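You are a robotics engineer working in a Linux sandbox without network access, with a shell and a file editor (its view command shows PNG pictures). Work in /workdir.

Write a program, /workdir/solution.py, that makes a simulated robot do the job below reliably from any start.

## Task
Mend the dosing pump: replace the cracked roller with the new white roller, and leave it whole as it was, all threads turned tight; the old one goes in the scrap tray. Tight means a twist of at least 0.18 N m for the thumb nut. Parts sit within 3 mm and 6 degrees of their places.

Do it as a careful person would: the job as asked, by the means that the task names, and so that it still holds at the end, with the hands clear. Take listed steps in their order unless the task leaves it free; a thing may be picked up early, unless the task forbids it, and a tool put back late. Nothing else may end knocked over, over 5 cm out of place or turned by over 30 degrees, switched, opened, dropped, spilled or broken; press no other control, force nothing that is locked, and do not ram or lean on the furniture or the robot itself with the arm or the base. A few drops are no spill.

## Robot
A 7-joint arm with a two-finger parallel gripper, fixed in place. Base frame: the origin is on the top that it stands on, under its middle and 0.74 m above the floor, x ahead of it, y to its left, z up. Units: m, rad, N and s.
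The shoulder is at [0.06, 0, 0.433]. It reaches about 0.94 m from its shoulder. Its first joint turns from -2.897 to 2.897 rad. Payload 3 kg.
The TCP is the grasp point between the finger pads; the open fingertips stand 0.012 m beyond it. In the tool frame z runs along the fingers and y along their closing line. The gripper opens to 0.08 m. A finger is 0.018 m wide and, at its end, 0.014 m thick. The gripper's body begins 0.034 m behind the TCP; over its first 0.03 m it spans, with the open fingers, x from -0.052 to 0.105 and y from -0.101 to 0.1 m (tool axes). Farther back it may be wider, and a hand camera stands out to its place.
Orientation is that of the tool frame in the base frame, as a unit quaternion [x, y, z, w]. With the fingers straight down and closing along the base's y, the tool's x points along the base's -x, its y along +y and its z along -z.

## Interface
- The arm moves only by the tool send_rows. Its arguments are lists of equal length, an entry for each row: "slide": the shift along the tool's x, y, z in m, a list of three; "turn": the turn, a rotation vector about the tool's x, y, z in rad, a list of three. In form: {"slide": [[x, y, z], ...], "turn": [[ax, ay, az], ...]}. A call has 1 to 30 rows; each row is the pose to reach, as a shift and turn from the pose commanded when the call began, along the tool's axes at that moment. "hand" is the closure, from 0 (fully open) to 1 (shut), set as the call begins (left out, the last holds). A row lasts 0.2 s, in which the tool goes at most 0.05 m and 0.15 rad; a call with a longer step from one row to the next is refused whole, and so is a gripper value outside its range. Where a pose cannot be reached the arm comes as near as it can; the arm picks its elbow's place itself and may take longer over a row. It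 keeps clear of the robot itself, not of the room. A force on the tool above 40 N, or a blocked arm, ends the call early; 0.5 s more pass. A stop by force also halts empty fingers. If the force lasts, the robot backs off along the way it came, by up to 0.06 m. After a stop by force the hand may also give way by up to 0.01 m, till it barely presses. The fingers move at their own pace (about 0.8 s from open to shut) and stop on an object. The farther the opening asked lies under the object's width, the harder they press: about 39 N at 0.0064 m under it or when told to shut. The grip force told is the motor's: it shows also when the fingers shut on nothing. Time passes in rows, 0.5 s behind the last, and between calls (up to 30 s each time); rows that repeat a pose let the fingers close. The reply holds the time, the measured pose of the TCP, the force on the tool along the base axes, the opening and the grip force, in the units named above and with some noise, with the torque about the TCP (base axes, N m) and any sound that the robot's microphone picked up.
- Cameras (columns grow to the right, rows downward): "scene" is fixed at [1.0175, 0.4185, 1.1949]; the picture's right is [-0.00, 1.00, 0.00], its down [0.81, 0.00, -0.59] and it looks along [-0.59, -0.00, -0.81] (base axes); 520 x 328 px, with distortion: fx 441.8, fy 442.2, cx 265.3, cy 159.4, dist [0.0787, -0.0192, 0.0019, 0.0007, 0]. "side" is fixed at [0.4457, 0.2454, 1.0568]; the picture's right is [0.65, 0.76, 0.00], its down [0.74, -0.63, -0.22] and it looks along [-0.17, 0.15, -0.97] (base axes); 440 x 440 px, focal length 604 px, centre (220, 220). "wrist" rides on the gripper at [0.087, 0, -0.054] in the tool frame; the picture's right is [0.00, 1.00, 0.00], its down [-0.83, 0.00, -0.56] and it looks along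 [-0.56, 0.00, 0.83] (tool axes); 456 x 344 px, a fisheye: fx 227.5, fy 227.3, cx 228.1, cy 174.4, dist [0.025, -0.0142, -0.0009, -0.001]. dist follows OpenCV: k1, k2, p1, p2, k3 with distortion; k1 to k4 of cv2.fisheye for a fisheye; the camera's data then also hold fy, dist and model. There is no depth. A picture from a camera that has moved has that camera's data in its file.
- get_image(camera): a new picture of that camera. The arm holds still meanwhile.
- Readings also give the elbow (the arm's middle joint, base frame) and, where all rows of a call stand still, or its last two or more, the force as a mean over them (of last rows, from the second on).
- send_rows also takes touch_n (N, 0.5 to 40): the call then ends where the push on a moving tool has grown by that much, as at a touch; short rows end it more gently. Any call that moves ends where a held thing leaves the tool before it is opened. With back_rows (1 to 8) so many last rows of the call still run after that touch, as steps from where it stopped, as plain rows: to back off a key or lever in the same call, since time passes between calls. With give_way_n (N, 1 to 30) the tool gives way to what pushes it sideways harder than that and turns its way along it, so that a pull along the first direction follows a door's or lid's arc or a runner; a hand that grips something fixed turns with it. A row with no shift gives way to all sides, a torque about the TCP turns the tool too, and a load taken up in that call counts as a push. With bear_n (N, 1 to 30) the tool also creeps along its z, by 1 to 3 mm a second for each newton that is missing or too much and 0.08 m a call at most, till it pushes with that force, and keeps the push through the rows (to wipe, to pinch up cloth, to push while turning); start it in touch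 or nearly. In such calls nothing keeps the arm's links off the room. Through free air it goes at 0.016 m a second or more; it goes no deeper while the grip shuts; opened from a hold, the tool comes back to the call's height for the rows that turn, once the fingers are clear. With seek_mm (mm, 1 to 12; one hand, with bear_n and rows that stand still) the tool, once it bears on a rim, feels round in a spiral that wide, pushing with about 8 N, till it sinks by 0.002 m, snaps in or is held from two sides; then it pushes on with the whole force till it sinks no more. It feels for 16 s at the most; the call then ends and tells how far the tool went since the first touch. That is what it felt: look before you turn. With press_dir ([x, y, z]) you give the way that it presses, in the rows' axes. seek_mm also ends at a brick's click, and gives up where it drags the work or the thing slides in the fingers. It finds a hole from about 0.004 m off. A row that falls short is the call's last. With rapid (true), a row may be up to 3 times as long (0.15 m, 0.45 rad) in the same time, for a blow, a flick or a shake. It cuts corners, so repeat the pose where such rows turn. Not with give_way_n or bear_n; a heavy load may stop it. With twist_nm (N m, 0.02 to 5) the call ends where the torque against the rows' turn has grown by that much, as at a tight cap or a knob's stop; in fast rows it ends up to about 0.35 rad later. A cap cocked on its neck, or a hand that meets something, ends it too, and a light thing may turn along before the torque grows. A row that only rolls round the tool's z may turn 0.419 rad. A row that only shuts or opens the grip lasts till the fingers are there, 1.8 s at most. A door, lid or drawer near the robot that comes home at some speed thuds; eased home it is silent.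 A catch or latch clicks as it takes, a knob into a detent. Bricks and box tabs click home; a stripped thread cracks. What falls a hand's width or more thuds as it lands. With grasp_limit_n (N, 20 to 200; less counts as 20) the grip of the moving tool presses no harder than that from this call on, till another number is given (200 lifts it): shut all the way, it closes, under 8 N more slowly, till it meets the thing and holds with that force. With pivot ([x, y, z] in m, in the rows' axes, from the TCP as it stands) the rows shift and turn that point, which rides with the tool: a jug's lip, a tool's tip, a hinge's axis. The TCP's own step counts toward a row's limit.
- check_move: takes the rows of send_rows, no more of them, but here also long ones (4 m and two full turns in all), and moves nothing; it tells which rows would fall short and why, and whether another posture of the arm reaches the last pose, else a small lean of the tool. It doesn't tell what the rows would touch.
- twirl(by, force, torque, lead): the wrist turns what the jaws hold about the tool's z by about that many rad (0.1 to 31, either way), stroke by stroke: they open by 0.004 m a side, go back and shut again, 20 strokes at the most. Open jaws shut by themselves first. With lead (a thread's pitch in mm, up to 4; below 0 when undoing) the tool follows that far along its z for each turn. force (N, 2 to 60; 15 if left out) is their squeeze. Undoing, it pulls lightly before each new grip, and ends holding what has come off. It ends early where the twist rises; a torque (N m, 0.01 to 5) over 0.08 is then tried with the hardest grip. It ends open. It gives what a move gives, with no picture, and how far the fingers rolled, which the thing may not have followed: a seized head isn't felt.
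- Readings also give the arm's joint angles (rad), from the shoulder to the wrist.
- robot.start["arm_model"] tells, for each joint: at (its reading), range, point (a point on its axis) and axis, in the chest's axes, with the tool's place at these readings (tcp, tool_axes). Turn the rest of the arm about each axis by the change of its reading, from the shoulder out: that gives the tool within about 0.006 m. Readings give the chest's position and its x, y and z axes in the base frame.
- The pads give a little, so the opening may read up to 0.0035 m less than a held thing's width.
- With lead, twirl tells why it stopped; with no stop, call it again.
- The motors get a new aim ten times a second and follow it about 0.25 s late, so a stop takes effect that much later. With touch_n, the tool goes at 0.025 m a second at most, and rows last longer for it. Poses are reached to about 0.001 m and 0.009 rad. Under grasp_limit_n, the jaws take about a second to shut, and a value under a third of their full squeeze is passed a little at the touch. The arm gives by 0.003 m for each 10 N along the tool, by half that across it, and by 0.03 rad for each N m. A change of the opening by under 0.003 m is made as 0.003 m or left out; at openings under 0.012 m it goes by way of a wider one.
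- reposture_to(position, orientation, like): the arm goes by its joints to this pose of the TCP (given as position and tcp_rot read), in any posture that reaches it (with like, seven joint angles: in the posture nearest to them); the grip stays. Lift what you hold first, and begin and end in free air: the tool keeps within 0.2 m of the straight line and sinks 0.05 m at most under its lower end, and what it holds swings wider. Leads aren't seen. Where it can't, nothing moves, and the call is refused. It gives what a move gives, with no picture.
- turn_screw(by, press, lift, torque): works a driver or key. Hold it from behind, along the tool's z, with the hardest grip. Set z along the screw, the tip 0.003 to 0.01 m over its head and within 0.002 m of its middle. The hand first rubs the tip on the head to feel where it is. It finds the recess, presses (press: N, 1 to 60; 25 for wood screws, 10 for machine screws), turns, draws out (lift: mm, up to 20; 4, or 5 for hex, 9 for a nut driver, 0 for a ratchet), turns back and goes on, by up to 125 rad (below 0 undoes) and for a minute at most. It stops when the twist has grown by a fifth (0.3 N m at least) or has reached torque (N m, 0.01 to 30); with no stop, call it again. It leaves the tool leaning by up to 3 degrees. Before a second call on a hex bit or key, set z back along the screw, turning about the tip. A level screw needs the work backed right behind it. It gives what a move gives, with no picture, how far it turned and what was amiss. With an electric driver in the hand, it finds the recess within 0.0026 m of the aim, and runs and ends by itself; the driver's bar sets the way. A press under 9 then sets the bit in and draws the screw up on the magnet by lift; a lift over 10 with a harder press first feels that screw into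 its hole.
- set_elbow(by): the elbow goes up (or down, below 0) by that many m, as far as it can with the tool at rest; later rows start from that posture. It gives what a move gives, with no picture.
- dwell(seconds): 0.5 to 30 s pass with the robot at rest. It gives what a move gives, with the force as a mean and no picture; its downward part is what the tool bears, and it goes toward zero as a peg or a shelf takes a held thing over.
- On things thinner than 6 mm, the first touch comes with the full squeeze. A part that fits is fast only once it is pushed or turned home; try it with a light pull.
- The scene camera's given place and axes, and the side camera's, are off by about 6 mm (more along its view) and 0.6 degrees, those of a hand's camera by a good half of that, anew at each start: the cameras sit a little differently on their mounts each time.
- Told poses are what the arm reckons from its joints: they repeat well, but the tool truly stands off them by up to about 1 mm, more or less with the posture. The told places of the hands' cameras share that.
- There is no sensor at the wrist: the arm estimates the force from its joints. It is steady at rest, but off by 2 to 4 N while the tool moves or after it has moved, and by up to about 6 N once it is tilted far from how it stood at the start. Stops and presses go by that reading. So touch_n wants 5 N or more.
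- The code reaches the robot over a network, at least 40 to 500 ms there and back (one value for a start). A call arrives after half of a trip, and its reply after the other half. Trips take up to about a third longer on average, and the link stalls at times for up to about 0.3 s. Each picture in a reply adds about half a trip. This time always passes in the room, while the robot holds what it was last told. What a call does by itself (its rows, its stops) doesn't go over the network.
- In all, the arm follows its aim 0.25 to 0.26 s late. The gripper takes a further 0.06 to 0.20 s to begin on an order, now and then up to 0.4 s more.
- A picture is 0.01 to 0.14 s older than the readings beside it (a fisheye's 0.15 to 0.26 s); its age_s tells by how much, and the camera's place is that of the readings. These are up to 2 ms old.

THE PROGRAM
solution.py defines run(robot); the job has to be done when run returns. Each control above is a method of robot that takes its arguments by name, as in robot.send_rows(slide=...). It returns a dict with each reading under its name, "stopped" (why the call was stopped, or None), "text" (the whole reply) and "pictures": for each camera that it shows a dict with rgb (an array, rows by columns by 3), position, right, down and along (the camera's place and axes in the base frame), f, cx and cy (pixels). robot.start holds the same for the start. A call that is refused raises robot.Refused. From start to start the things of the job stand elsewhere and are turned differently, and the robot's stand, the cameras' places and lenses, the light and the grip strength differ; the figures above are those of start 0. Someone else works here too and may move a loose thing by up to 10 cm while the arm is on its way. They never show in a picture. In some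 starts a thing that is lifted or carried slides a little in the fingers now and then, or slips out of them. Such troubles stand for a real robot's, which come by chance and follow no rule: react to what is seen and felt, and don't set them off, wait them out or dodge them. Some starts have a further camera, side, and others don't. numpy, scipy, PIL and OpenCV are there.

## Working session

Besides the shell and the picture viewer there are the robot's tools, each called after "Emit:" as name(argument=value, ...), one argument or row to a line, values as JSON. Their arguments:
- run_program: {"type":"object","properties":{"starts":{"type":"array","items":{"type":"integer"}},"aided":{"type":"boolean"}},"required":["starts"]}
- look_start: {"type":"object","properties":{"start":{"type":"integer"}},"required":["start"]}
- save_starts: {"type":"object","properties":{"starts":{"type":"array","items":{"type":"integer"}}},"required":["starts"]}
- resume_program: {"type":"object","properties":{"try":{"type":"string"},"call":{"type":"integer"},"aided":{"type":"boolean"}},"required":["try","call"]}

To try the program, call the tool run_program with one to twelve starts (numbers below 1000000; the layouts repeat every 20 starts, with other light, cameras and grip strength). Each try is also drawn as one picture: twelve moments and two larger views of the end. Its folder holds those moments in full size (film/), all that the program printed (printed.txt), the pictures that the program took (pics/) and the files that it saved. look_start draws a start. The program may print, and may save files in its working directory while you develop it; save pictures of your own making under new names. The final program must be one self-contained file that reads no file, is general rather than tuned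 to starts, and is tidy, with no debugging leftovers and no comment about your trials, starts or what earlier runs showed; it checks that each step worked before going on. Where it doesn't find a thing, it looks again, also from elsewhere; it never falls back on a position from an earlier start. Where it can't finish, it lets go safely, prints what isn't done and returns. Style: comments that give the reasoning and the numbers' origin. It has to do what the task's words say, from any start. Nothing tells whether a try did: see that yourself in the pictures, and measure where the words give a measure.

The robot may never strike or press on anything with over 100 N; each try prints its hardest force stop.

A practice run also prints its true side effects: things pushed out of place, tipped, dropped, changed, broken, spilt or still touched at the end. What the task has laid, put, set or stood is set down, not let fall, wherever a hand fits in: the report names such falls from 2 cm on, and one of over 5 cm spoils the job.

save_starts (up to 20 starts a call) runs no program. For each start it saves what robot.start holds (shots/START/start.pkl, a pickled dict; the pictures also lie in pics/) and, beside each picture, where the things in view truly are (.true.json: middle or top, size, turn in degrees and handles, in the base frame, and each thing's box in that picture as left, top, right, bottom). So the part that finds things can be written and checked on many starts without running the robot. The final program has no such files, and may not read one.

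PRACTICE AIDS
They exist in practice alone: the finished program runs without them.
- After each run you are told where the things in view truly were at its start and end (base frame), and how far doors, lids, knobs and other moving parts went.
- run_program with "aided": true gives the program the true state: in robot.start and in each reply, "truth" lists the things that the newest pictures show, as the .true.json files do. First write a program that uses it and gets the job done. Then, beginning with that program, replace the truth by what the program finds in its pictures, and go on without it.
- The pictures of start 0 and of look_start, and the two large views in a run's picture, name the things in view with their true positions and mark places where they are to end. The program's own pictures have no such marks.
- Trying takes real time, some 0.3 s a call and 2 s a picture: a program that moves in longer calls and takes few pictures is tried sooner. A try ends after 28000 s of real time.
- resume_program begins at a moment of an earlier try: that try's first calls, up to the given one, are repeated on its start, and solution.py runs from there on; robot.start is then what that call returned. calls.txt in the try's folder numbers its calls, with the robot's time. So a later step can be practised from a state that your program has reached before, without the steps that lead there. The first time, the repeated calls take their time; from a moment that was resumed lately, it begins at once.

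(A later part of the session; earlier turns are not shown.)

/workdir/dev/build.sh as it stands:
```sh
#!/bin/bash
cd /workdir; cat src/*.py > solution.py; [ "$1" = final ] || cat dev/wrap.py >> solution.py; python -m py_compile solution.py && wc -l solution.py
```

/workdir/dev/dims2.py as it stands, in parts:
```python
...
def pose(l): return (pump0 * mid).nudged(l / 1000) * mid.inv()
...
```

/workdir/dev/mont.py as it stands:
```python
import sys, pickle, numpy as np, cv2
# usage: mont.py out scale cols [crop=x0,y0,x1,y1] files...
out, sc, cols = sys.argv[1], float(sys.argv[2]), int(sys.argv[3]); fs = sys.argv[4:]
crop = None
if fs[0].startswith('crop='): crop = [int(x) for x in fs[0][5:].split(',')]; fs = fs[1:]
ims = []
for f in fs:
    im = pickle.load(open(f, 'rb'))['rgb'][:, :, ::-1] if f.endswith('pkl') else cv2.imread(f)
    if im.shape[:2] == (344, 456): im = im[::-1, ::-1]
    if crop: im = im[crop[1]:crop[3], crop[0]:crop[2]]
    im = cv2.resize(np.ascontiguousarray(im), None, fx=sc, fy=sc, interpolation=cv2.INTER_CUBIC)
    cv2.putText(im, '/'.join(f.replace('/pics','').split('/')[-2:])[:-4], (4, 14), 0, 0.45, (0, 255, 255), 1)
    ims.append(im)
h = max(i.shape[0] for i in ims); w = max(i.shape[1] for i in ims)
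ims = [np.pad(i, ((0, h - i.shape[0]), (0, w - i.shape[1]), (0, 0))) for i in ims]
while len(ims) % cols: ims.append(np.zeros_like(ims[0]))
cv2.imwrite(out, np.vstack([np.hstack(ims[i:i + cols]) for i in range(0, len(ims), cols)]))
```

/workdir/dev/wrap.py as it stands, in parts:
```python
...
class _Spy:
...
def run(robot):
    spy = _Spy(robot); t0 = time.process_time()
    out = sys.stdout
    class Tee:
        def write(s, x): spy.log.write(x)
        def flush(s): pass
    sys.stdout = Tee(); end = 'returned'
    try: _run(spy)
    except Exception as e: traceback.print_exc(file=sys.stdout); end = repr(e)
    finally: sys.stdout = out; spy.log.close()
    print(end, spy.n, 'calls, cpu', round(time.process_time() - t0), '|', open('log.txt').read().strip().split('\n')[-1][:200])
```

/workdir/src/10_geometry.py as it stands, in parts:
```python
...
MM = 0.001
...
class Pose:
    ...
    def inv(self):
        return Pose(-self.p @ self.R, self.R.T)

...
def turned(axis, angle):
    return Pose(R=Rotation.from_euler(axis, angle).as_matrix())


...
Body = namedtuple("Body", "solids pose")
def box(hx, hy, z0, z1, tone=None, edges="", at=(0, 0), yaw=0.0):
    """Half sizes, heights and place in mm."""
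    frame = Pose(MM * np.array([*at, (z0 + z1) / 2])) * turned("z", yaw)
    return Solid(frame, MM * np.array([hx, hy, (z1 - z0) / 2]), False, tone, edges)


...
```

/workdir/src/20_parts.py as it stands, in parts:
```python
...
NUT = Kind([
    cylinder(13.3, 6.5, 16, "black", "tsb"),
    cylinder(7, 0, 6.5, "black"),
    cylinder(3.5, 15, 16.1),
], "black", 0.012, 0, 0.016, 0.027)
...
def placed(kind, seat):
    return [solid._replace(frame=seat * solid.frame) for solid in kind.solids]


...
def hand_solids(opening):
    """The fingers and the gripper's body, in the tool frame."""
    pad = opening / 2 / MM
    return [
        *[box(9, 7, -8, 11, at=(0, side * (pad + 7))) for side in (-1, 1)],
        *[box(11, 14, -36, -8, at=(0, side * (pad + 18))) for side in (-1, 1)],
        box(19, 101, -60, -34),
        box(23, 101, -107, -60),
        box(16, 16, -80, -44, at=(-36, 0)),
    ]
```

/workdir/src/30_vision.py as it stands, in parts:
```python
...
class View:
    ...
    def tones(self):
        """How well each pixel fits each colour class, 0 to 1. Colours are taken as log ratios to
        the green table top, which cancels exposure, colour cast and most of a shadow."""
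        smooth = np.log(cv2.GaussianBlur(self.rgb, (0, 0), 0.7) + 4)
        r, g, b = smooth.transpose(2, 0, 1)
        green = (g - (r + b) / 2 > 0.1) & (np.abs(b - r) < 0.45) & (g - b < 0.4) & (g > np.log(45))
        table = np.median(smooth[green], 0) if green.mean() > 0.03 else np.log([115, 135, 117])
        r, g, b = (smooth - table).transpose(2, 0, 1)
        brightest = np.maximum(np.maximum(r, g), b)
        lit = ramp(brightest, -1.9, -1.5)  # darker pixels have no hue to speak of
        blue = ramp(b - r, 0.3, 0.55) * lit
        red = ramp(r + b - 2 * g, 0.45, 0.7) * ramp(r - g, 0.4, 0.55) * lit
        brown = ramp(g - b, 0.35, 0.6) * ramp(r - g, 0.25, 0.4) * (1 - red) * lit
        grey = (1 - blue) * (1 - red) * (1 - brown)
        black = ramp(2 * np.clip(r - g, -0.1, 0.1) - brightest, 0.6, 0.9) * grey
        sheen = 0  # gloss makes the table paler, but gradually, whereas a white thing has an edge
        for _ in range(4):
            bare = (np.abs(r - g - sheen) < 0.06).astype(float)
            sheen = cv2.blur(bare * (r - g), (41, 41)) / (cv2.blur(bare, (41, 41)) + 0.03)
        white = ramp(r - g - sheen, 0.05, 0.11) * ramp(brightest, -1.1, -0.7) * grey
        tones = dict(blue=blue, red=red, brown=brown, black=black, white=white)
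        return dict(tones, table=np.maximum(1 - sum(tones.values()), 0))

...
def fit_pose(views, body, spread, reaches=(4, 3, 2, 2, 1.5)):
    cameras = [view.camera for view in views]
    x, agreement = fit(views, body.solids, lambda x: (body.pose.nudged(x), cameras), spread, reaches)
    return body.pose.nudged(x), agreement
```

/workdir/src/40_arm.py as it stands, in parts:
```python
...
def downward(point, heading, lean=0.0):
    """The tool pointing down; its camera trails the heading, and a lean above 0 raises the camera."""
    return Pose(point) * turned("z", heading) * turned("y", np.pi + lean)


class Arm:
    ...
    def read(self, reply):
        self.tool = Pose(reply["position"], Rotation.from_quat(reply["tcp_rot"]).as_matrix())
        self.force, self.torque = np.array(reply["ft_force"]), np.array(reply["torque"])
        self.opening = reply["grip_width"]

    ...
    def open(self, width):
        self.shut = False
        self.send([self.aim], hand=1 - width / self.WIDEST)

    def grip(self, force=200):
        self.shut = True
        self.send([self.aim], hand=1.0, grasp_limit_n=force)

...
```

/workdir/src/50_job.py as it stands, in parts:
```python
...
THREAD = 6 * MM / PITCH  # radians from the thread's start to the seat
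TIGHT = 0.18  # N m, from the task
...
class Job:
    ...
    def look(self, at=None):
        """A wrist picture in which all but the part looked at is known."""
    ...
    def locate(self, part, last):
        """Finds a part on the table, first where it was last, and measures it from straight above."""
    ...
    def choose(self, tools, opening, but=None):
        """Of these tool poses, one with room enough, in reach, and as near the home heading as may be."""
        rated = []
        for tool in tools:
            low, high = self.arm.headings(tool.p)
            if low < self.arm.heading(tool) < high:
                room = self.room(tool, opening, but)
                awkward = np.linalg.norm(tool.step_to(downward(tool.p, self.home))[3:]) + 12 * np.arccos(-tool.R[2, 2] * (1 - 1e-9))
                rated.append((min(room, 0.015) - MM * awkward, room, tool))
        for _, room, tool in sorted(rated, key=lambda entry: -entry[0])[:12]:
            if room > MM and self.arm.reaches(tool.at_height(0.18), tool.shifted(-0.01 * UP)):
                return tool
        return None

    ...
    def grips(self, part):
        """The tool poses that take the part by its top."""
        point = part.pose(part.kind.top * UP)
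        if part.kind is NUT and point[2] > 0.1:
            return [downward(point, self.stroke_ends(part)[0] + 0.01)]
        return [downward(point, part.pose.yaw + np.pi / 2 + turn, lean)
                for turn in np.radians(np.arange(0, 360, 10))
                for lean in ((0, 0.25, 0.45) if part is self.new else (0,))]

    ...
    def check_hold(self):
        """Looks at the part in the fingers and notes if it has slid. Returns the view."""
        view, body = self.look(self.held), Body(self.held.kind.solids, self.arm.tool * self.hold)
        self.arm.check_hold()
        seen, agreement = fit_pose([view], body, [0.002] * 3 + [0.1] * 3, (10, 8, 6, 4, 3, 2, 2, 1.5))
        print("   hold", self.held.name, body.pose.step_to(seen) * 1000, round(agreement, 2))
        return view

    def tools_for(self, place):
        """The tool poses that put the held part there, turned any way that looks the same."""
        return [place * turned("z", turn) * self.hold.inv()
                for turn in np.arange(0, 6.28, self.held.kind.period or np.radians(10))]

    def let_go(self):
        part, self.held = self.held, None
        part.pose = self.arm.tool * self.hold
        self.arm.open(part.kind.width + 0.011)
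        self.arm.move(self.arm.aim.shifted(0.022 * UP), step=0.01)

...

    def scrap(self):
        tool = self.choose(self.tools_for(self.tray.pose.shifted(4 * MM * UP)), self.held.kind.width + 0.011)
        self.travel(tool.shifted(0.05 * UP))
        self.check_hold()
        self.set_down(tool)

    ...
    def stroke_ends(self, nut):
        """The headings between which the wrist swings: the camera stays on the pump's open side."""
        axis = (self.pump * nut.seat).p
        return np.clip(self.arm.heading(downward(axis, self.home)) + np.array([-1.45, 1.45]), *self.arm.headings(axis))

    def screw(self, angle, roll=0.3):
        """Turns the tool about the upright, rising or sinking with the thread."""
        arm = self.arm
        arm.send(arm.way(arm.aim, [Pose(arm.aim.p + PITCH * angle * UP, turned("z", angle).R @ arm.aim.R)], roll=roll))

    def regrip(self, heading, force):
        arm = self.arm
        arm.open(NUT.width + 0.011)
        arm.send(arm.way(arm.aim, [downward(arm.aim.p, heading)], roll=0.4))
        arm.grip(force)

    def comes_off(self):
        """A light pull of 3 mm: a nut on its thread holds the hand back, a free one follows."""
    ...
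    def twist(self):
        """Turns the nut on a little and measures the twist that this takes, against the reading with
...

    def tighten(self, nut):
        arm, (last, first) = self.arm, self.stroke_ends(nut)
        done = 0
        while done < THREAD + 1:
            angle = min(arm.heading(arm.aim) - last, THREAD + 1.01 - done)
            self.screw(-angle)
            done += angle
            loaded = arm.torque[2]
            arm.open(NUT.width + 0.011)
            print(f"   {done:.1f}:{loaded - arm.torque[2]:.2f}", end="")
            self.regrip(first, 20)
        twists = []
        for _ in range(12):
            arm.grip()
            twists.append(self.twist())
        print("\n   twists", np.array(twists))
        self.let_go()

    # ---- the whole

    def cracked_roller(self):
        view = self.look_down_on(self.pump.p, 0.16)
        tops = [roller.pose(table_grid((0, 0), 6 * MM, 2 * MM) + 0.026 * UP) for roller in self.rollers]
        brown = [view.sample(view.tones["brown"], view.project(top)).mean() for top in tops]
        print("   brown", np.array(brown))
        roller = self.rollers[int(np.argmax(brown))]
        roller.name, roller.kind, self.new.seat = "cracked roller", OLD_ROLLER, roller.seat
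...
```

View /workdir/v/m.png

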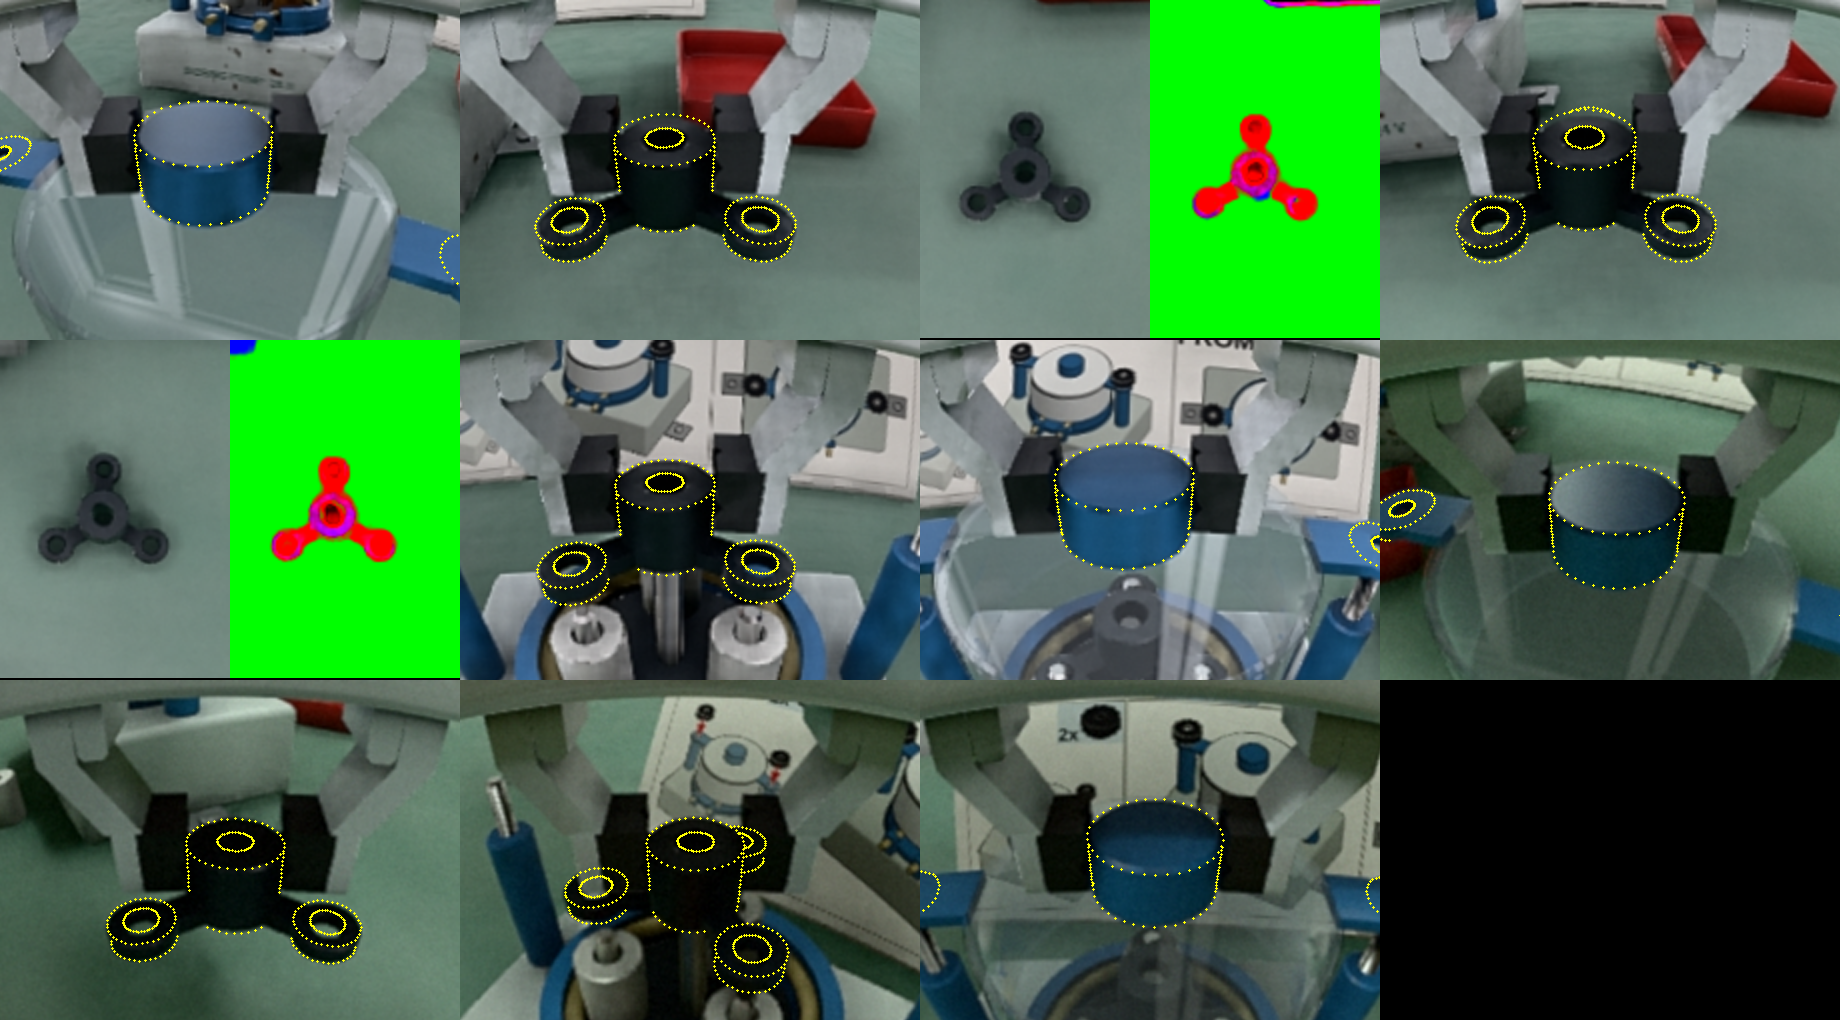

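```bash
cd /workdir && python - <<'E'
s=open('src/20_parts.py').read()
s=s.replace('box(9, 7, -8, 11,','box(9, 7, -8, 10.5,')
open('src/20_parts.py','w').write(s)
s=open('src/30_vision.py').read()
s=s.replace('- brightest, 0.6, 0.9) * grey','- brightest, 0.5, 0.8) * grey')
open('src/30_vision.py','w').write(s)
s=open('src/50_job.py').read()
s=s.replace('''        return [downward(point, part.pose.yaw + np.pi / 2 + turn, lean)
                for turn in np.radians(np.arange(0, 360, 10))''','''        return [downward(point, part.pose.yaw + np.pi / 2 + turn, lean)
                for turn in ([0] if part.kind.period else np.radians(np.arange(0, 360, 10)))''')
s=s.replace('''        return [place * turned("z", turn) * self.hold.inv()
                for turn in np.arange(0, 6.28, self.held.kind.period or np.radians(10))]''','''        turns = [0] if self.held.kind.period else np.radians(np.arange(0, 360, 10))
        if self.held.kind is NUT and place.p[2] > 0.1:
            turns = [self.home - (place * self.hold.inv()).yaw]
        return [place * turned("z", turn) * self.hold.inv() for turn in turns]''')
s=s.replace("if room > MM and","if room > 0 and")
s=s.replace('''        view, body = self.look(self.held), Body(self.held.kind.solids, self.arm.tool * self.hold)
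        self.arm.check_hold()
        seen, agreement = fit_pose([view], body, [0.002] * 3 + [0.1] * 3, (10, 8, 6, 4, 3, 2, 2, 1.5))
''','''        view, body = self.look(self.held), Body(placed(self.held.kind, self.hold), self.arm.tool)
        self.arm.check_hold()
        seen, agreement = fit_pose([view], body, [0.002, 0.0003, 0.002, 0.005, 0.05, 0.05], (4, 3, 2, 2, 1.5))
''')
a=s.index('    def tighten('); b=s.index('    # ---- the whole')
s=s[:a]+'''    def run_down(self, nut, angle):
        """Turns the nut on with a light grip, which slips before it could harm the thread."""
        last, first = self.stroke_ends(nut)
        while angle > 0:
            self.regrip(first, 20)
            self.screw(-min(first - last, angle))
            angle -= first - last

    def tighten(self, nut):
        arm, (last, first) = self.arm, self.stroke_ends(nut)
        self.screw(-1.4)
        self.run_down(nut, 2.8)
        self.comes_off()
        twists = []
        for _ in range(4):
            arm.grip()
            twists.append(self.twist())
        print("   twists free", np.array(twists))
        self.run_down(nut, THREAD + 0.5 - 4.64)
        self.regrip(first, 200)
        twists = []
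        while len(twists) < 12 and sum(twist > TIGHT + 0.06 for twist in twists) < 2:
            arm.grip()
            twists.append(self.twist())
        print("   twists", np.array(twists))
        self.let_go()

'''+s[b:]
s=s.replace('''    def scrap(self):
''','''    def scrap(self):
        self.locate(self.tray, self.tray.pose)
''')
open('src/50_job.py','w').write(s)
s=open('dev/wrap.py').read()
s=s.replace("end = repr(e)","end = repr(e); robot.dwell(seconds=2); robot.get_image(camera='wrist'); robot.get_image(camera='scene')")
open('dev/wrap.py','w').write(s)
E
dev/build.sh; cat > dev/log.sh <<'E'
#!/bin/bash
# usage: log.sh rundir...   prints the program's own lines compactly
for d in "$@"; do echo "== $d"; grep -vE "^[0-9]+ |^  File|^     *[~^a-z]|^Traceback" $d/log.txt | sed -E 's/ +/ /g; s/thumb //g' | tr '\n' ';'; echo; done
E
chmod +x dev/log.sh
```

```text
1094 solution.py
```

Emit:
run_program(
  starts=[23,24,25,26,27,28,29,30,31,32],
  aided=true,
)

```text
start 23: the program ran to its end; ended at 822 s after 515 calls; force stops 0; side effects: none; picture: runs/013_start23/film.png
truly, at the start (base frame, m): white roller middle [0.156, 0.579, 0.073], turned 45.0 degrees; white roller middle [0.167, 0.539, 0.073], turned 45.0 degrees; white roller middle [0.272, 0.744, 0.013], turned 174.0 degrees; roller spider middle [0.169, 0.566, 0.095], turned 45.0 degrees; pump cover middle [0.173, 0.562, 0.098], turned 45.0 degrees; thumb nut middle [0.127, 0.515, 0.119], turned 45.0 degrees; thumb nut middle [0.22, 0.609, 0.119], turned 45.0 degrees; cracked roller middle [0.197, 0.568, 0.073], turned 45.0 degrees; scrap tray top [0.412, 0.65, 0.004], turned -15.0 degrees; pump leaflet middle [-0.074, 0.648, 0.133], turned 56.0 degrees
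truly, at the end (base frame, m): white roller middle [0.156, 0.579, 0.073], turned 45.0 degrees; white roller middle [0.167, 0.539, 0.073], turned 45.0 degrees; white roller middle [0.197, 0.569, 0.073], turned -121.0 degrees; roller spider middle [0.169, 0.567, 0.095], turned 45.0 degrees; pump cover middle [0.174, 0.562, 0.098], turned 45.0 degrees; thumb nut middle [0.127, 0.515, 0.119], turned 102.0 degrees; thumb nut middle [0.22, 0.609, 0.119], turned 118.0 degrees; cracked roller middle [0.414, 0.65, 0.017], turned -35.0 degrees; scrap tray top [0.412, 0.65, 0.004], turned -15.0 degrees; pump leaflet middle [-0.074, 0.648, 0.133], turned 56.0 degrees
returned 515 calls, cpu 18 | 515 travel>move send_rows n=10 {} t=821.8 p=[0.0922, 0.5511, 0.3206] j7=-0.613 F=[0.8, -0.2, -0.3] T=[-0.12, 0.23, -0.05] w=0.038 g=0.1

start 24: the program ran to its end; ended at 861 s after 518 calls; force stops 0; side effects: none; picture: runs/013_start24/film.png
truly, at the start (base frame, m): white roller middle [0.156, 0.438, 0.073], turned 45.0 degrees; white roller middle [0.167, 0.398, 0.073], turned 45.0 degrees; white roller middle [0.115, 0.532, 0.013], turned -166.0 degrees; roller spider middle [0.169, 0.425, 0.095], turned 45.0 degrees; pump cover middle [0.173, 0.421, 0.098], turned 45.0 degrees; thumb nut middle [0.127, 0.374, 0.119], turned 45.0 degrees; thumb nut middle [0.22, 0.467, 0.119], turned 45.0 degrees; cracked roller middle [0.197, 0.427, 0.073], turned 45.0 degrees; scrap tray top [0.434, 0.646, 0.004], turned -175.0 degrees; pump leaflet middle [-0.088, 0.601, 0.133], turned 41.0 degrees
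truly, at the end (base frame, m): white roller middle [0.156, 0.438, 0.073], turned 45.0 degrees; white roller middle [0.167, 0.398, 0.073], turned 45.0 degrees; white roller middle [0.197, 0.427, 0.073], turned -105.0 degrees; roller spider middle [0.169, 0.426, 0.095], turned 45.0 degrees; pump cover middle [0.173, 0.421, 0.098], turned 45.0 degrees; thumb nut middle [0.127, 0.374, 0.119], turned 103.0 degrees; thumb nut middle [0.22, 0.467, 0.119], turned 120.0 degrees; cracked roller middle [0.435, 0.647, 0.017], turned -15.0 degrees; scrap tray top [0.434, 0.646, 0.004], turned -175.0 degrees; pump leaflet middle [-0.088, 0.601, 0.133], turned 41.0 degrees
returned 518 calls, cpu 19 | 518 travel>move send_rows n=10 {} t=861.2 p=[0.091, 0.4098, 0.3201] j7=-1.173 F=[0.8, -1.3, 0.1] T=[0.42, 0.34, 0.31] w=0.0378 g=0.1

start 25: the program ran to its end; ended at 8 s after 4 calls; force stops 0; side effects: none; picture: runs/013_start25/film.png
truly, at the start (base frame, m): white roller middle [0.121, 0.402, 0.073], turned 45.0 degrees; white roller middle [0.132, 0.362, 0.073], turned 45.0 degrees; white roller middle [0.185, 0.532, 0.013], turned 35.0 degrees; roller spider middle [0.134, 0.39, 0.095], turned 45.0 degrees; pump cover middle [0.138, 0.385, 0.098], turned 45.0 degrees; thumb nut middle [0.091, 0.339, 0.119], turned 45.0 degrees; thumb nut middle [0.185, 0.432, 0.119], turned 45.0 degrees; cracked roller middle [0.161, 0.392, 0.073], turned 45.0 degrees; scrap tray top [0.33, 0.443, 0.004], turned 130.0 degrees; pump leaflet middle [-0.011, 0.594, 0.133], turned 53.0 degrees
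truly, at the end (base frame, m): white roller middle [0.121, 0.402, 0.073], turned 45.0 degrees; white roller middle [0.132, 0.362, 0.073], turned 45.0 degrees; white roller middle [0.185, 0.532, 0.013], turned 35.0 degrees; roller spider middle [0.134, 0.39, 0.095], turned 45.0 degrees; pump cover middle [0.138, 0.385, 0.098], turned 45.0 degrees; thumb nut middle [0.091, 0.339, 0.119], turned 45.0 degrees; thumb nut middle [0.185, 0.432, 0.119], turned 45.0 degrees; cracked roller middle [0.161, 0.392, 0.073], turned 45.0 degrees; scrap tray top [0.33, 0.443, 0.004], turned 130.0 degrees; pump leaflet middle [-0.011, 0.594, 0.133], turned 53.0 degrees
Trouble('the arm was stopped on its way') 1 calls, cpu 2 | <run_path>.Trouble: the arm was stopped on its way

start 26: the program ran to its end; ended at 974 s after 524 calls; force stops 0; side effects: none; picture: runs/013_start26/film.png
truly, at the start (base frame, m): white roller middle [0.156, 0.438, 0.073], turned 45.0 degrees; white roller middle [0.167, 0.398, 0.073], turned 45.0 degrees; white roller middle [0.359, 0.416, 0.013], turned 175.0 degrees; roller spider middle [0.169, 0.425, 0.095], turned 45.0 degrees; pump cover middle [0.173, 0.421, 0.098], turned 45.0 degrees; thumb nut middle [0.127, 0.374, 0.119], turned 45.0 degrees; thumb nut middle [0.22, 0.467, 0.119], turned 45.0 degrees; cracked roller middle [0.197, 0.427, 0.073], turned 45.0 degrees; scrap tray top [0.351, 0.597, 0.004], turned -99.0 degrees; pump leaflet middle [-0.068, 0.595, 0.133], turned 56.0 degrees
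truly, at the end (base frame, m): white roller middle [0.156, 0.438, 0.073], turned 45.0 degrees; white roller middle [0.167, 0.398, 0.073], turned 45.0 degrees; white roller middle [0.197, 0.427, 0.073], turned -130.0 degrees; roller spider middle [0.169, 0.425, 0.095], turned 45.0 degrees; pump cover middle [0.174, 0.421, 0.098], turned 45.0 degrees; thumb nut middle [0.127, 0.374, 0.119], turned 96.0 degrees; thumb nut middle [0.22, 0.467, 0.119], turned 107.0 degrees; cracked roller middle [0.351, 0.597, 0.017], turned -9.0 degrees; scrap tray top [0.351, 0.597, 0.004], turned -99.0 degrees; pump leaflet middle [-0.068, 0.595, 0.133], turned 56.0 degrees; scrap tray middle [0.351, 0.597, 0.011], turned -99.0 degrees
returned 524 calls, cpu 19 | 524 travel>move send_rows n=10 {} t=973.4 p=[0.0914, 0.4093, 0.32] j7=-0.789 F=[-1.2, -0.1, -0.8] T=[-0.02, -0.2, -0.04] w=0.0377 g=0.1

start 27: the program ran to its end; ended at 47 s after 26 calls; force stops 0; side effects: none; picture: runs/013_start27/film.png
truly, at the start (base frame, m): white roller middle [0.298, 0.508, 0.073], turned 45.0 degrees; white roller middle [0.309, 0.468, 0.073], turned 45.0 degrees; white roller middle [0.476, 0.548, 0.013], turned -166.0 degrees; roller spider middle [0.31, 0.496, 0.095], turned 45.0 degrees; pump cover middle [0.315, 0.491, 0.098], turned 45.0 degrees; thumb nut middle [0.268, 0.445, 0.119], turned 45.0 degrees; thumb nut middle [0.361, 0.538, 0.119], turned 45.0 degrees; cracked roller middle [0.338, 0.498, 0.073], turned 45.0 degrees; scrap tray top [0.51, 0.691, 0.004], turned -115.0 degrees
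truly, at the end (base frame, m): white roller middle [0.298, 0.508, 0.073], turned 45.0 degrees; white roller middle [0.309, 0.468, 0.073], turned 45.0 degrees; white roller middle [0.476, 0.548, 0.013], turned -166.0 degrees; roller spider middle [0.31, 0.496, 0.095], turned 45.0 degrees; pump cover middle [0.315, 0.491, 0.098], turned 45.0 degrees; thumb nut middle [0.268, 0.445, 0.119], turned 45.0 degrees; thumb nut middle [0.361, 0.538, 0.119], turned 45.0 degrees; cracked roller middle [0.338, 0.498, 0.073], turned 45.0 degrees; scrap tray top [0.51, 0.691, 0.004], turned -115.0 degrees; scrap tray middle [0.51, 0.691, 0.011], turned -115.0 degrees; pump leaflet middle [0.138, 0.578, 0.133], turned 38.0 degrees
Trouble('the arm was stopped on its way') 23 calls, cpu 8 | <run_path>.Trouble: the arm was stopped on its way

start 28: the program ran to its end; ended at 323 s after 191 calls; force stops 0; side effects: none; picture: runs/013_start28/film.png
truly, at the start (base frame, m): white roller middle [0.262, 0.473, 0.073], turned 45.0 degrees; white roller middle [0.273, 0.433, 0.073], turned 45.0 degrees; white roller middle [0.247, 0.556, 0.013], turned -83.0 degrees; roller spider middle [0.275, 0.46, 0.095], turned 45.0 degrees; pump cover middle [0.279, 0.456, 0.098], turned 45.0 degrees; thumb nut middle [0.233, 0.409, 0.119], turned 45.0 degrees; thumb nut middle [0.326, 0.503, 0.119], turned 45.0 degrees; cracked roller middle [0.303, 0.462, 0.073], turned 45.0 degrees; scrap tray top [0.5, 0.638, 0.004], turned 8.0 degrees
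truly, at the end (base frame, m): white roller middle [0.262, 0.473, 0.073], turned 45.0 degrees; white roller middle [0.273, 0.433, 0.073], turned 45.0 degrees; white roller middle [0.247, 0.556, 0.013], turned -83.0 degrees; roller spider middle [0.275, 0.46, 0.095], turned 45.0 degrees; pump cover middle [0.498, 0.419, 0.029], turned 45.0 degrees; thumb nut middle [0.378, 0.357, 0.008], turned 120.0 degrees; thumb nut middle [0.308, 0.315, 0.008], turned 119.0 degrees; cracked roller middle [0.303, 0.462, 0.073], turned 45.0 degrees; scrap tray top [0.5, 0.638, 0.004], turned 8.0 degrees; scrap tray middle [0.5, 0.638, 0.011], turned 8.0 degrees
Slipped() 188 calls, cpu 10 | <run_path>.Slipped

start 29: the program ran to its end; ended at 940 s after 532 calls; force stops 0; side effects: none; picture: runs/013_start29/film.png
truly, at the start (base frame, m): white roller middle [0.227, 0.438, 0.073], turned 45.0 degrees; white roller middle [0.238, 0.397, 0.073], turned 45.0 degrees; white roller middle [0.193, 0.504, 0.013], turned 111.0 degrees; roller spider middle [0.24, 0.425, 0.095], turned 45.0 degrees; pump cover middle [0.244, 0.421, 0.098], turned 45.0 degrees; thumb nut middle [0.197, 0.374, 0.119], turned 45.0 degrees; thumb nut middle [0.291, 0.467, 0.119], turned 45.0 degrees; cracked roller middle [0.267, 0.427, 0.073], turned 45.0 degrees; scrap tray top [0.485, 0.638, 0.004], turned 132.0 degrees
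truly, at the end (base frame, m): white roller middle [0.227, 0.438, 0.073], turned 45.0 degrees; white roller middle [0.238, 0.397, 0.073], turned 45.0 degrees; white roller middle [0.267, 0.427, 0.073], turned 166.0 degrees; roller spider middle [0.239, 0.426, 0.095], turned 45.0 degrees; pump cover middle [0.245, 0.421, 0.098], turned 45.0 degrees; thumb nut middle [0.197, 0.374, 0.119], turned 103.0 degrees; thumb nut middle [0.291, 0.467, 0.119], turned 117.0 degrees; cracked roller middle [0.486, 0.638, 0.017], turned 32.0 degrees; scrap tray top [0.485, 0.638, 0.004], turned 132.0 degrees; pump leaflet middle [0.065, 0.62, 0.133], turned 37.0 degrees
returned 532 calls, cpu 19 | 532 travel>move send_rows n=10 {} t=940.1 p=[0.1612, 0.4092, 0.3204] j7=-1.281 F=[1.9, 1.5, -0.1] T=[-0.2, 0.18, -0.15] w=0.0378 g=0.2

start 30: the program ran to its end; ended at 875 s after 508 calls; force stops 0; side effects: none; picture: runs/013_start30/film.png
truly, at the start (base frame, m): white roller middle [0.57, 0.149, 0.073], turned 0.0 degrees; white roller middle [0.549, 0.113, 0.073], turned 0.0 degrees; white roller middle [0.679, 0.044, 0.013], turned -12.0 degrees; roller spider middle [0.57, 0.131, 0.095], turned 0.0 degrees; pump cover middle [0.57, 0.125, 0.098], turned 0.0 degrees; thumb nut middle [0.504, 0.125, 0.119], turned 0.0 degrees; thumb nut middle [0.636, 0.125, 0.119], turned 0.0 degrees; cracked roller middle [0.591, 0.113, 0.073], turned 0.0 degrees; scrap tray top [0.672, -0.066, 0.004], turned -171.0 degrees; scrap tray middle [0.672, -0.066, 0.011], turned -171.0 degrees
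truly, at the end (base frame, m): white roller middle [0.57, 0.149, 0.073], turned 0.0 degrees; white roller middle [0.549, 0.113, 0.073], turned 0.0 degrees; white roller middle [0.591, 0.113, 0.073], turned 28.0 degrees; roller spider middle [0.57, 0.132, 0.095], turned 0.0 degrees; pump cover middle [0.57, 0.125, 0.098], turned 0.0 degrees; thumb nut middle [0.504, 0.125, 0.119], turned 59.0 degrees; thumb nut middle [0.636, 0.125, 0.119], turned 64.0 degrees; cracked roller middle [0.672, -0.066, 0.017], turned -61.0 degrees; scrap tray top [0.672, -0.066, 0.004], turned -171.0 degrees; pump leaflet middle [0.672, 0.466, 0.133], turned 1.0 degrees; scrap tray middle [0.672, -0.066, 0.011], turned -171.0 degrees
returned 508 calls, cpu 17 | 508 travel>move send_rows n=10 {} t=875.2 p=[0.5036, 0.1741, 0.3193] j7=-1.194 F=[0.5, 2.4, -1.0] T=[-0.12, 0.07, -0.05] w=0.0379 g=0.0

start 31: the program ran to its end; ended at 42 s after 25 calls; force stops 0; side effects: none; picture: runs/013_start31/film.png
truly, at the start (base frame, m): white roller middle [0.579, -0.227, 0.073], turned -45.0 degrees; white roller middle [0.539, -0.238, 0.073], turned -45.0 degrees; white roller middle [0.662, -0.322, 0.013], turned 91.0 degrees; roller spider middle [0.567, -0.239, 0.095], turned -45.0 degrees; pump cover middle [0.562, -0.244, 0.098], turned -45.0 degrees; thumb nut middle [0.516, -0.197, 0.119], turned -45.0 degrees; thumb nut middle [0.609, -0.29, 0.119], turned -45.0 degrees; cracked roller middle [0.568, -0.267, 0.073], turned -45.0 degrees; scrap tray top [0.767, -0.485, 0.004], turned -18.0 degrees
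truly, at the end (base frame, m): white roller middle [0.579, -0.227, 0.073], turned -45.0 degrees; white roller middle [0.539, -0.238, 0.073], turned -45.0 degrees; white roller middle [0.662, -0.322, 0.013], turned 91.0 degrees; roller spider middle [0.567, -0.239, 0.095], turned -45.0 degrees; pump cover middle [0.562, -0.244, 0.098], turned -45.0 degrees; thumb nut middle [0.516, -0.197, 0.119], turned -45.0 degrees; thumb nut middle [0.609, -0.29, 0.119], turned -45.0 degrees; cracked roller middle [0.568, -0.267, 0.073], turned -45.0 degrees; scrap tray top [0.767, -0.485, 0.004], turned -18.0 degrees; scrap tray middle [0.767, -0.485, 0.011], turned -18.0 degrees; pump leaflet middle [0.765, -0.127, 0.133], turned -44.0 degrees
Trouble('the arm was stopped on its way') 22 calls, cpu 10 | <run_path>.Trouble: the arm was stopped on its way

start 32: the program ran to its end; ended at 800 s after 518 calls; force stops 0; side effects: none; picture: runs/013_start32/film.png
truly, at the start (base frame, m): white roller middle [0.192, 0.473, 0.073], turned 45.0 degrees; white roller middle [0.202, 0.433, 0.073], turned 45.0 degrees; white roller middle [0.345, 0.537, 0.013], turned -139.0 degrees; roller spider middle [0.204, 0.46, 0.095], turned 45.0 degrees; pump cover middle [0.209, 0.456, 0.098], turned 45.0 degrees; thumb nut middle [0.162, 0.409, 0.119], turned 45.0 degrees; thumb nut middle [0.255, 0.503, 0.119], turned 45.0 degrees; cracked roller middle [0.232, 0.462, 0.073], turned 45.0 degrees; scrap tray top [0.439, 0.395, 0.004], turned 139.0 degrees; pump leaflet middle [0.023, 0.543, 0.133], turned 35.0 degrees
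truly, at the end (base frame, m): white roller middle [0.192, 0.473, 0.073], turned 45.0 degrees; white roller middle [0.202, 0.433, 0.073], turned 45.0 degrees; white roller middle [0.232, 0.462, 0.073], turned -114.0 degrees; roller spider middle [0.204, 0.461, 0.095], turned 45.0 degrees; pump cover middle [0.209, 0.456, 0.098], turned 45.0 degrees; thumb nut middle [0.162, 0.409, 0.119], turned 103.0 degrees; thumb nut middle [0.255, 0.503, 0.119], turned 117.0 degrees; cracked roller middle [0.438, 0.395, 0.017], turned -71.0 degrees; scrap tray top [0.439, 0.395, 0.004], turned 139.0 degrees; pump leaflet middle [0.023, 0.543, 0.133], turned 35.0 degrees; scrap tray middle [0.439, 0.395, 0.011], turned 139.0 degrees
returned 518 calls, cpu 19 | 518 travel>move send_rows n=9 {} t=800.1 p=[0.1254, 0.4441, 0.3193] j7=-1.161 F=[2.0, -1.2, 0.7] T=[0.12, 0.24, 0.06] w=0.038 g=0.1
```

```bash
cd /workdir; for s in 25 27 31; do grep -E "^[0-9]+ " runs/013_start$s/log.txt | tail -1 | cut -c1-520; done; grep -E "^[0-9]+ " runs/013_start28/log.txt | tail -9 | cut -c1-330; grep -h "twists\|seek \[" runs/013_*/log.txt | tr -d '\n' | sed 's/  */ /g'; echo; grep -h "   at " runs/013_*/log.txt | sed 's/\] .*/]/' | tr -d '\n' | sed 's/  */ /g'; echo; grep -h "   hold" runs/013_*/log.txt | awk '{a=$NF; if (a<0.55) print}'; grep -hE "^[0-9]+ " runs/013_*/log.txt | sed -E 's/.* g=[0-9.]+ //; s/[-0-9.]+/N/g' | grep -v "get_image\|check_move" | sort | uniq -c | sort -rn | cut -c1-250; python dev/mont.py v/m.png 1 4 $(ls runs/013_start28/v*.pkl | tail -3) $(ls runs/013_start28/pics/*wrist.png | tail -1)
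```

```text
1 survey>find_pump>look_down_on>travel>move send_rows n=20 {} t=3.6 p=[-0.1086, 0.3641, 0.4027] j7=-3.648 F=[0.8, -0.1, 0.5] T=[-0.16, 0.14, 0.02] w=0.0799 g=0.0 out of reach, approached as far as the arm can: row 5 (row 5: joint 2, 7 at its end (1 is at the shoulder); short by 0.007 m and 0.07 rad)
23 survey>locate>look_down_on>travel>move send_rows n=16 {} t=43.4 p=[0.4572, 0.6984, 0.1601] j7=-1.101 F=[-0.5, -0.8, -0.3] T=[0.14, -0.01, 0.09] w=0.08 g=0.0 out of reach, approached as far as the arm can: row 12 (row 12: the arm is stretched; short by 0.01 m and 0.035 rad)
22 survey>locate>look_down_on>travel>move send_rows n=16 {} t=39.3 p=[0.7531, -0.4083, 0.1607] j7=-1.019 F=[0.4, 0.5, -0.7] T=[-0.09, 0.09, -0.28] w=0.0799 g=0.1 out of reach, approached as far as the arm can: row 11 (row 11: the arm is stretched; short by 0.009 m and 0.035 rad)
180 take>look dwell n=0 {'seconds': 0.6} t=307.2 p=[0.2787, 0.4563, 0.1486] j7=-0.859 F=[-0.5, -1.6, -3.6] T=[0.04, -0.11, 0.04] w=0.0406 g=0.0 
181 take>look get_image n=0 {'camera': 'wrist'}  taken
182 take>home_in send_rows n=5 {} t=309.1 p=[0.2789, 0.4565, 0.1499] j7=-0.86 F=[-2.7, 1.6, -0.8] T=[-0.17, -0.25, 0.1] w=0.0406 g=0.1 
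183 take>home_in send_rows n=5 {} t=310.8 p=[0.2792, 0.4563, 0.1485] j7=-0.859 F=[0.9, -1.2, -2.1] T=[0.04, 0.08, 0.12] w=0.0406 g=0.1 
184 take>feel send_rows n=6 {'touch_n': 8} t=312.6 p=[0.2795, 0.4564, 0.1269] j7=-0.824 F=[0.1, 0.5, -1.4] T=[-0.04, 0.1, 0.24] w=0.0406 g=0.0 
185 take>close_on>grip send_rows n=1 {'hand': 1.0, 'grasp_limit_n': 200} t=313.7 p=[0.2796, 0.4563, 0.1269] j7=-0.824 F=[0.3, 0.5, -1.3] T=[0.02, 0.06, 0.24] w=0.0291 g=39.0 
186 lift>feel send_rows n=8 {'touch_n': 20} t=315.9 p=[0.2794, 0.4564, 0.1628] j7=-0.883 F=[0.8, -0.7, -4.4] T=[-0.02, 0.08, -0.14] w=0.0291 g=38.5 
187 park>choose>reaches check_move n=2 {}  every row is in reach
188 park>travel>move send_rows n=13 {} t=319.8 p=[0.5055, 0.4285, 0.0988] j7=-1.276 F=[0.7, 0.8, -1.2] T=[-0.1, 0.02, 0.02] w=0.0 g=24.5 stopped in row 13: the held thing left the tool; the commanded pose is now the measured one
 twists free [-0.01 -0.02 -0.01 0.01] twists [0.37 0.29] twists free [ 0. -0.02 0. -0.02] twists [0.27 0.34] seek [-0.28 -0.15 6.2 ] [-0.7 0. 1.4] twists free [ 0.12 0.03 -0.04 0.06] twists [0.29 0.07 0.06 0.45] twists free [ 0.02 -0.06 -0.1 -0.02] twists [0.35 0.46] seek [-0.02 0.21 -0. ] [0.6 2.2 0.8] twists free [ 0.04 0.03 -0.05 0.02] twists [0.38 0.57] twists free [ 0.02 0.04 0. -0.03] twists [0.17 0.28 0.37] twists free [-0.03 -0.02 0.05 0.06] twists [0.38 0.32] twists free [-0.06 -0.01 -0.01 0.02] twists [0.38 0.44] twists free [ 0.02 -0.03 -0.02 0.03] twists [0.52 0.37] twists free [-0.06 0.07 0. 0.01] twists [0.28 0.3 ] seek [ 0.19 -0.34 6. ] [0.4 0.7 2.3] twists free [-0.01 0.01 -0.04 0.12] twists [0.4 0.26] seek [0.18 0.24 5.7 ] [ 0.6 -2.7 1.5] twists free [0.04 0. 0.01 0.04] twists [0.37 0.44]
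 at [0.15 0.41 0.3 ] at [-0.3 0.4 -0.1] at [ 0.58 0.43 -0.6 ] at [ 0.16 -0.26 6.1 ] at [-0.15 -0.21 6.2 ] at [ 0.27 0.1 -0.3 ] at [ 0.3 0.36 -0.2 ] at [-0.43 0.72 -0.5 ] at [ 0.22 0.35 14.4 ] at [-0.27 0.18 6.2 ] at [-0.22 1.01 32.6 ] at [0.27 0.45 0. ] at [-0.12 0.47 -0.4 ] at [0.27 0.04 6.4 ] at [-0.03 -0.06 5.9 ] at [-0.09 0.61 0.1 ] at [-0.07 0.61 0. ] at [ 0.31 0.71 -0.4 ] at [-0.11 -0. 6.2 ] at [-0.07 -0.19 6.2 ] at [ 0.24 -0.59 0. ] at [0.27 0.04 0.2 ] at [ 0.42 -0.2 -0.4 ] at [-0.04 -0.02 6.2 ] at [ 0.08 -0.18 6.4 ] at [ 0.18 0.08 -0.4 ] at [-0.04 0.57 -0.4 ] at [ 0.12 0.43 -0.5 ] at [ 0.09 0.16 14. ] at [ 0.48 0.64 13.7 ]
   hold spider [  0.17  -0.11  -0.34   0.55 -14.31   7.35] 0.53
   hold right thumb nut [ 0.67 -0.01  1.17 -0.15  4.89  0.24] 0.51
   hold right thumb nut [  0.57  -0.04   0.32   0.04 -11.5    0.1 ] 0.52
   2830 
     63 stopped in row N: the force on the tool changed by as much as was asked; the commanded pose now lies on the row's line, as far along as the tool got
      4 the tool went since the first touch: [N, N, N] | stopped in row N: it sank and bears again, or is held from two sides; the commanded pose is now the measured one
      2 out of reach, approached as far as the arm can: row N (row N: the arm is stretched; short by N m and N rad)
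      1 stopped in row N: the held thing left the tool; the commanded pose is now the measured one
      1 out of reach, approached as far as the arm can: row N (row N: joint N, N at its end (N is at the shoulder); short by N m and N rad)
```

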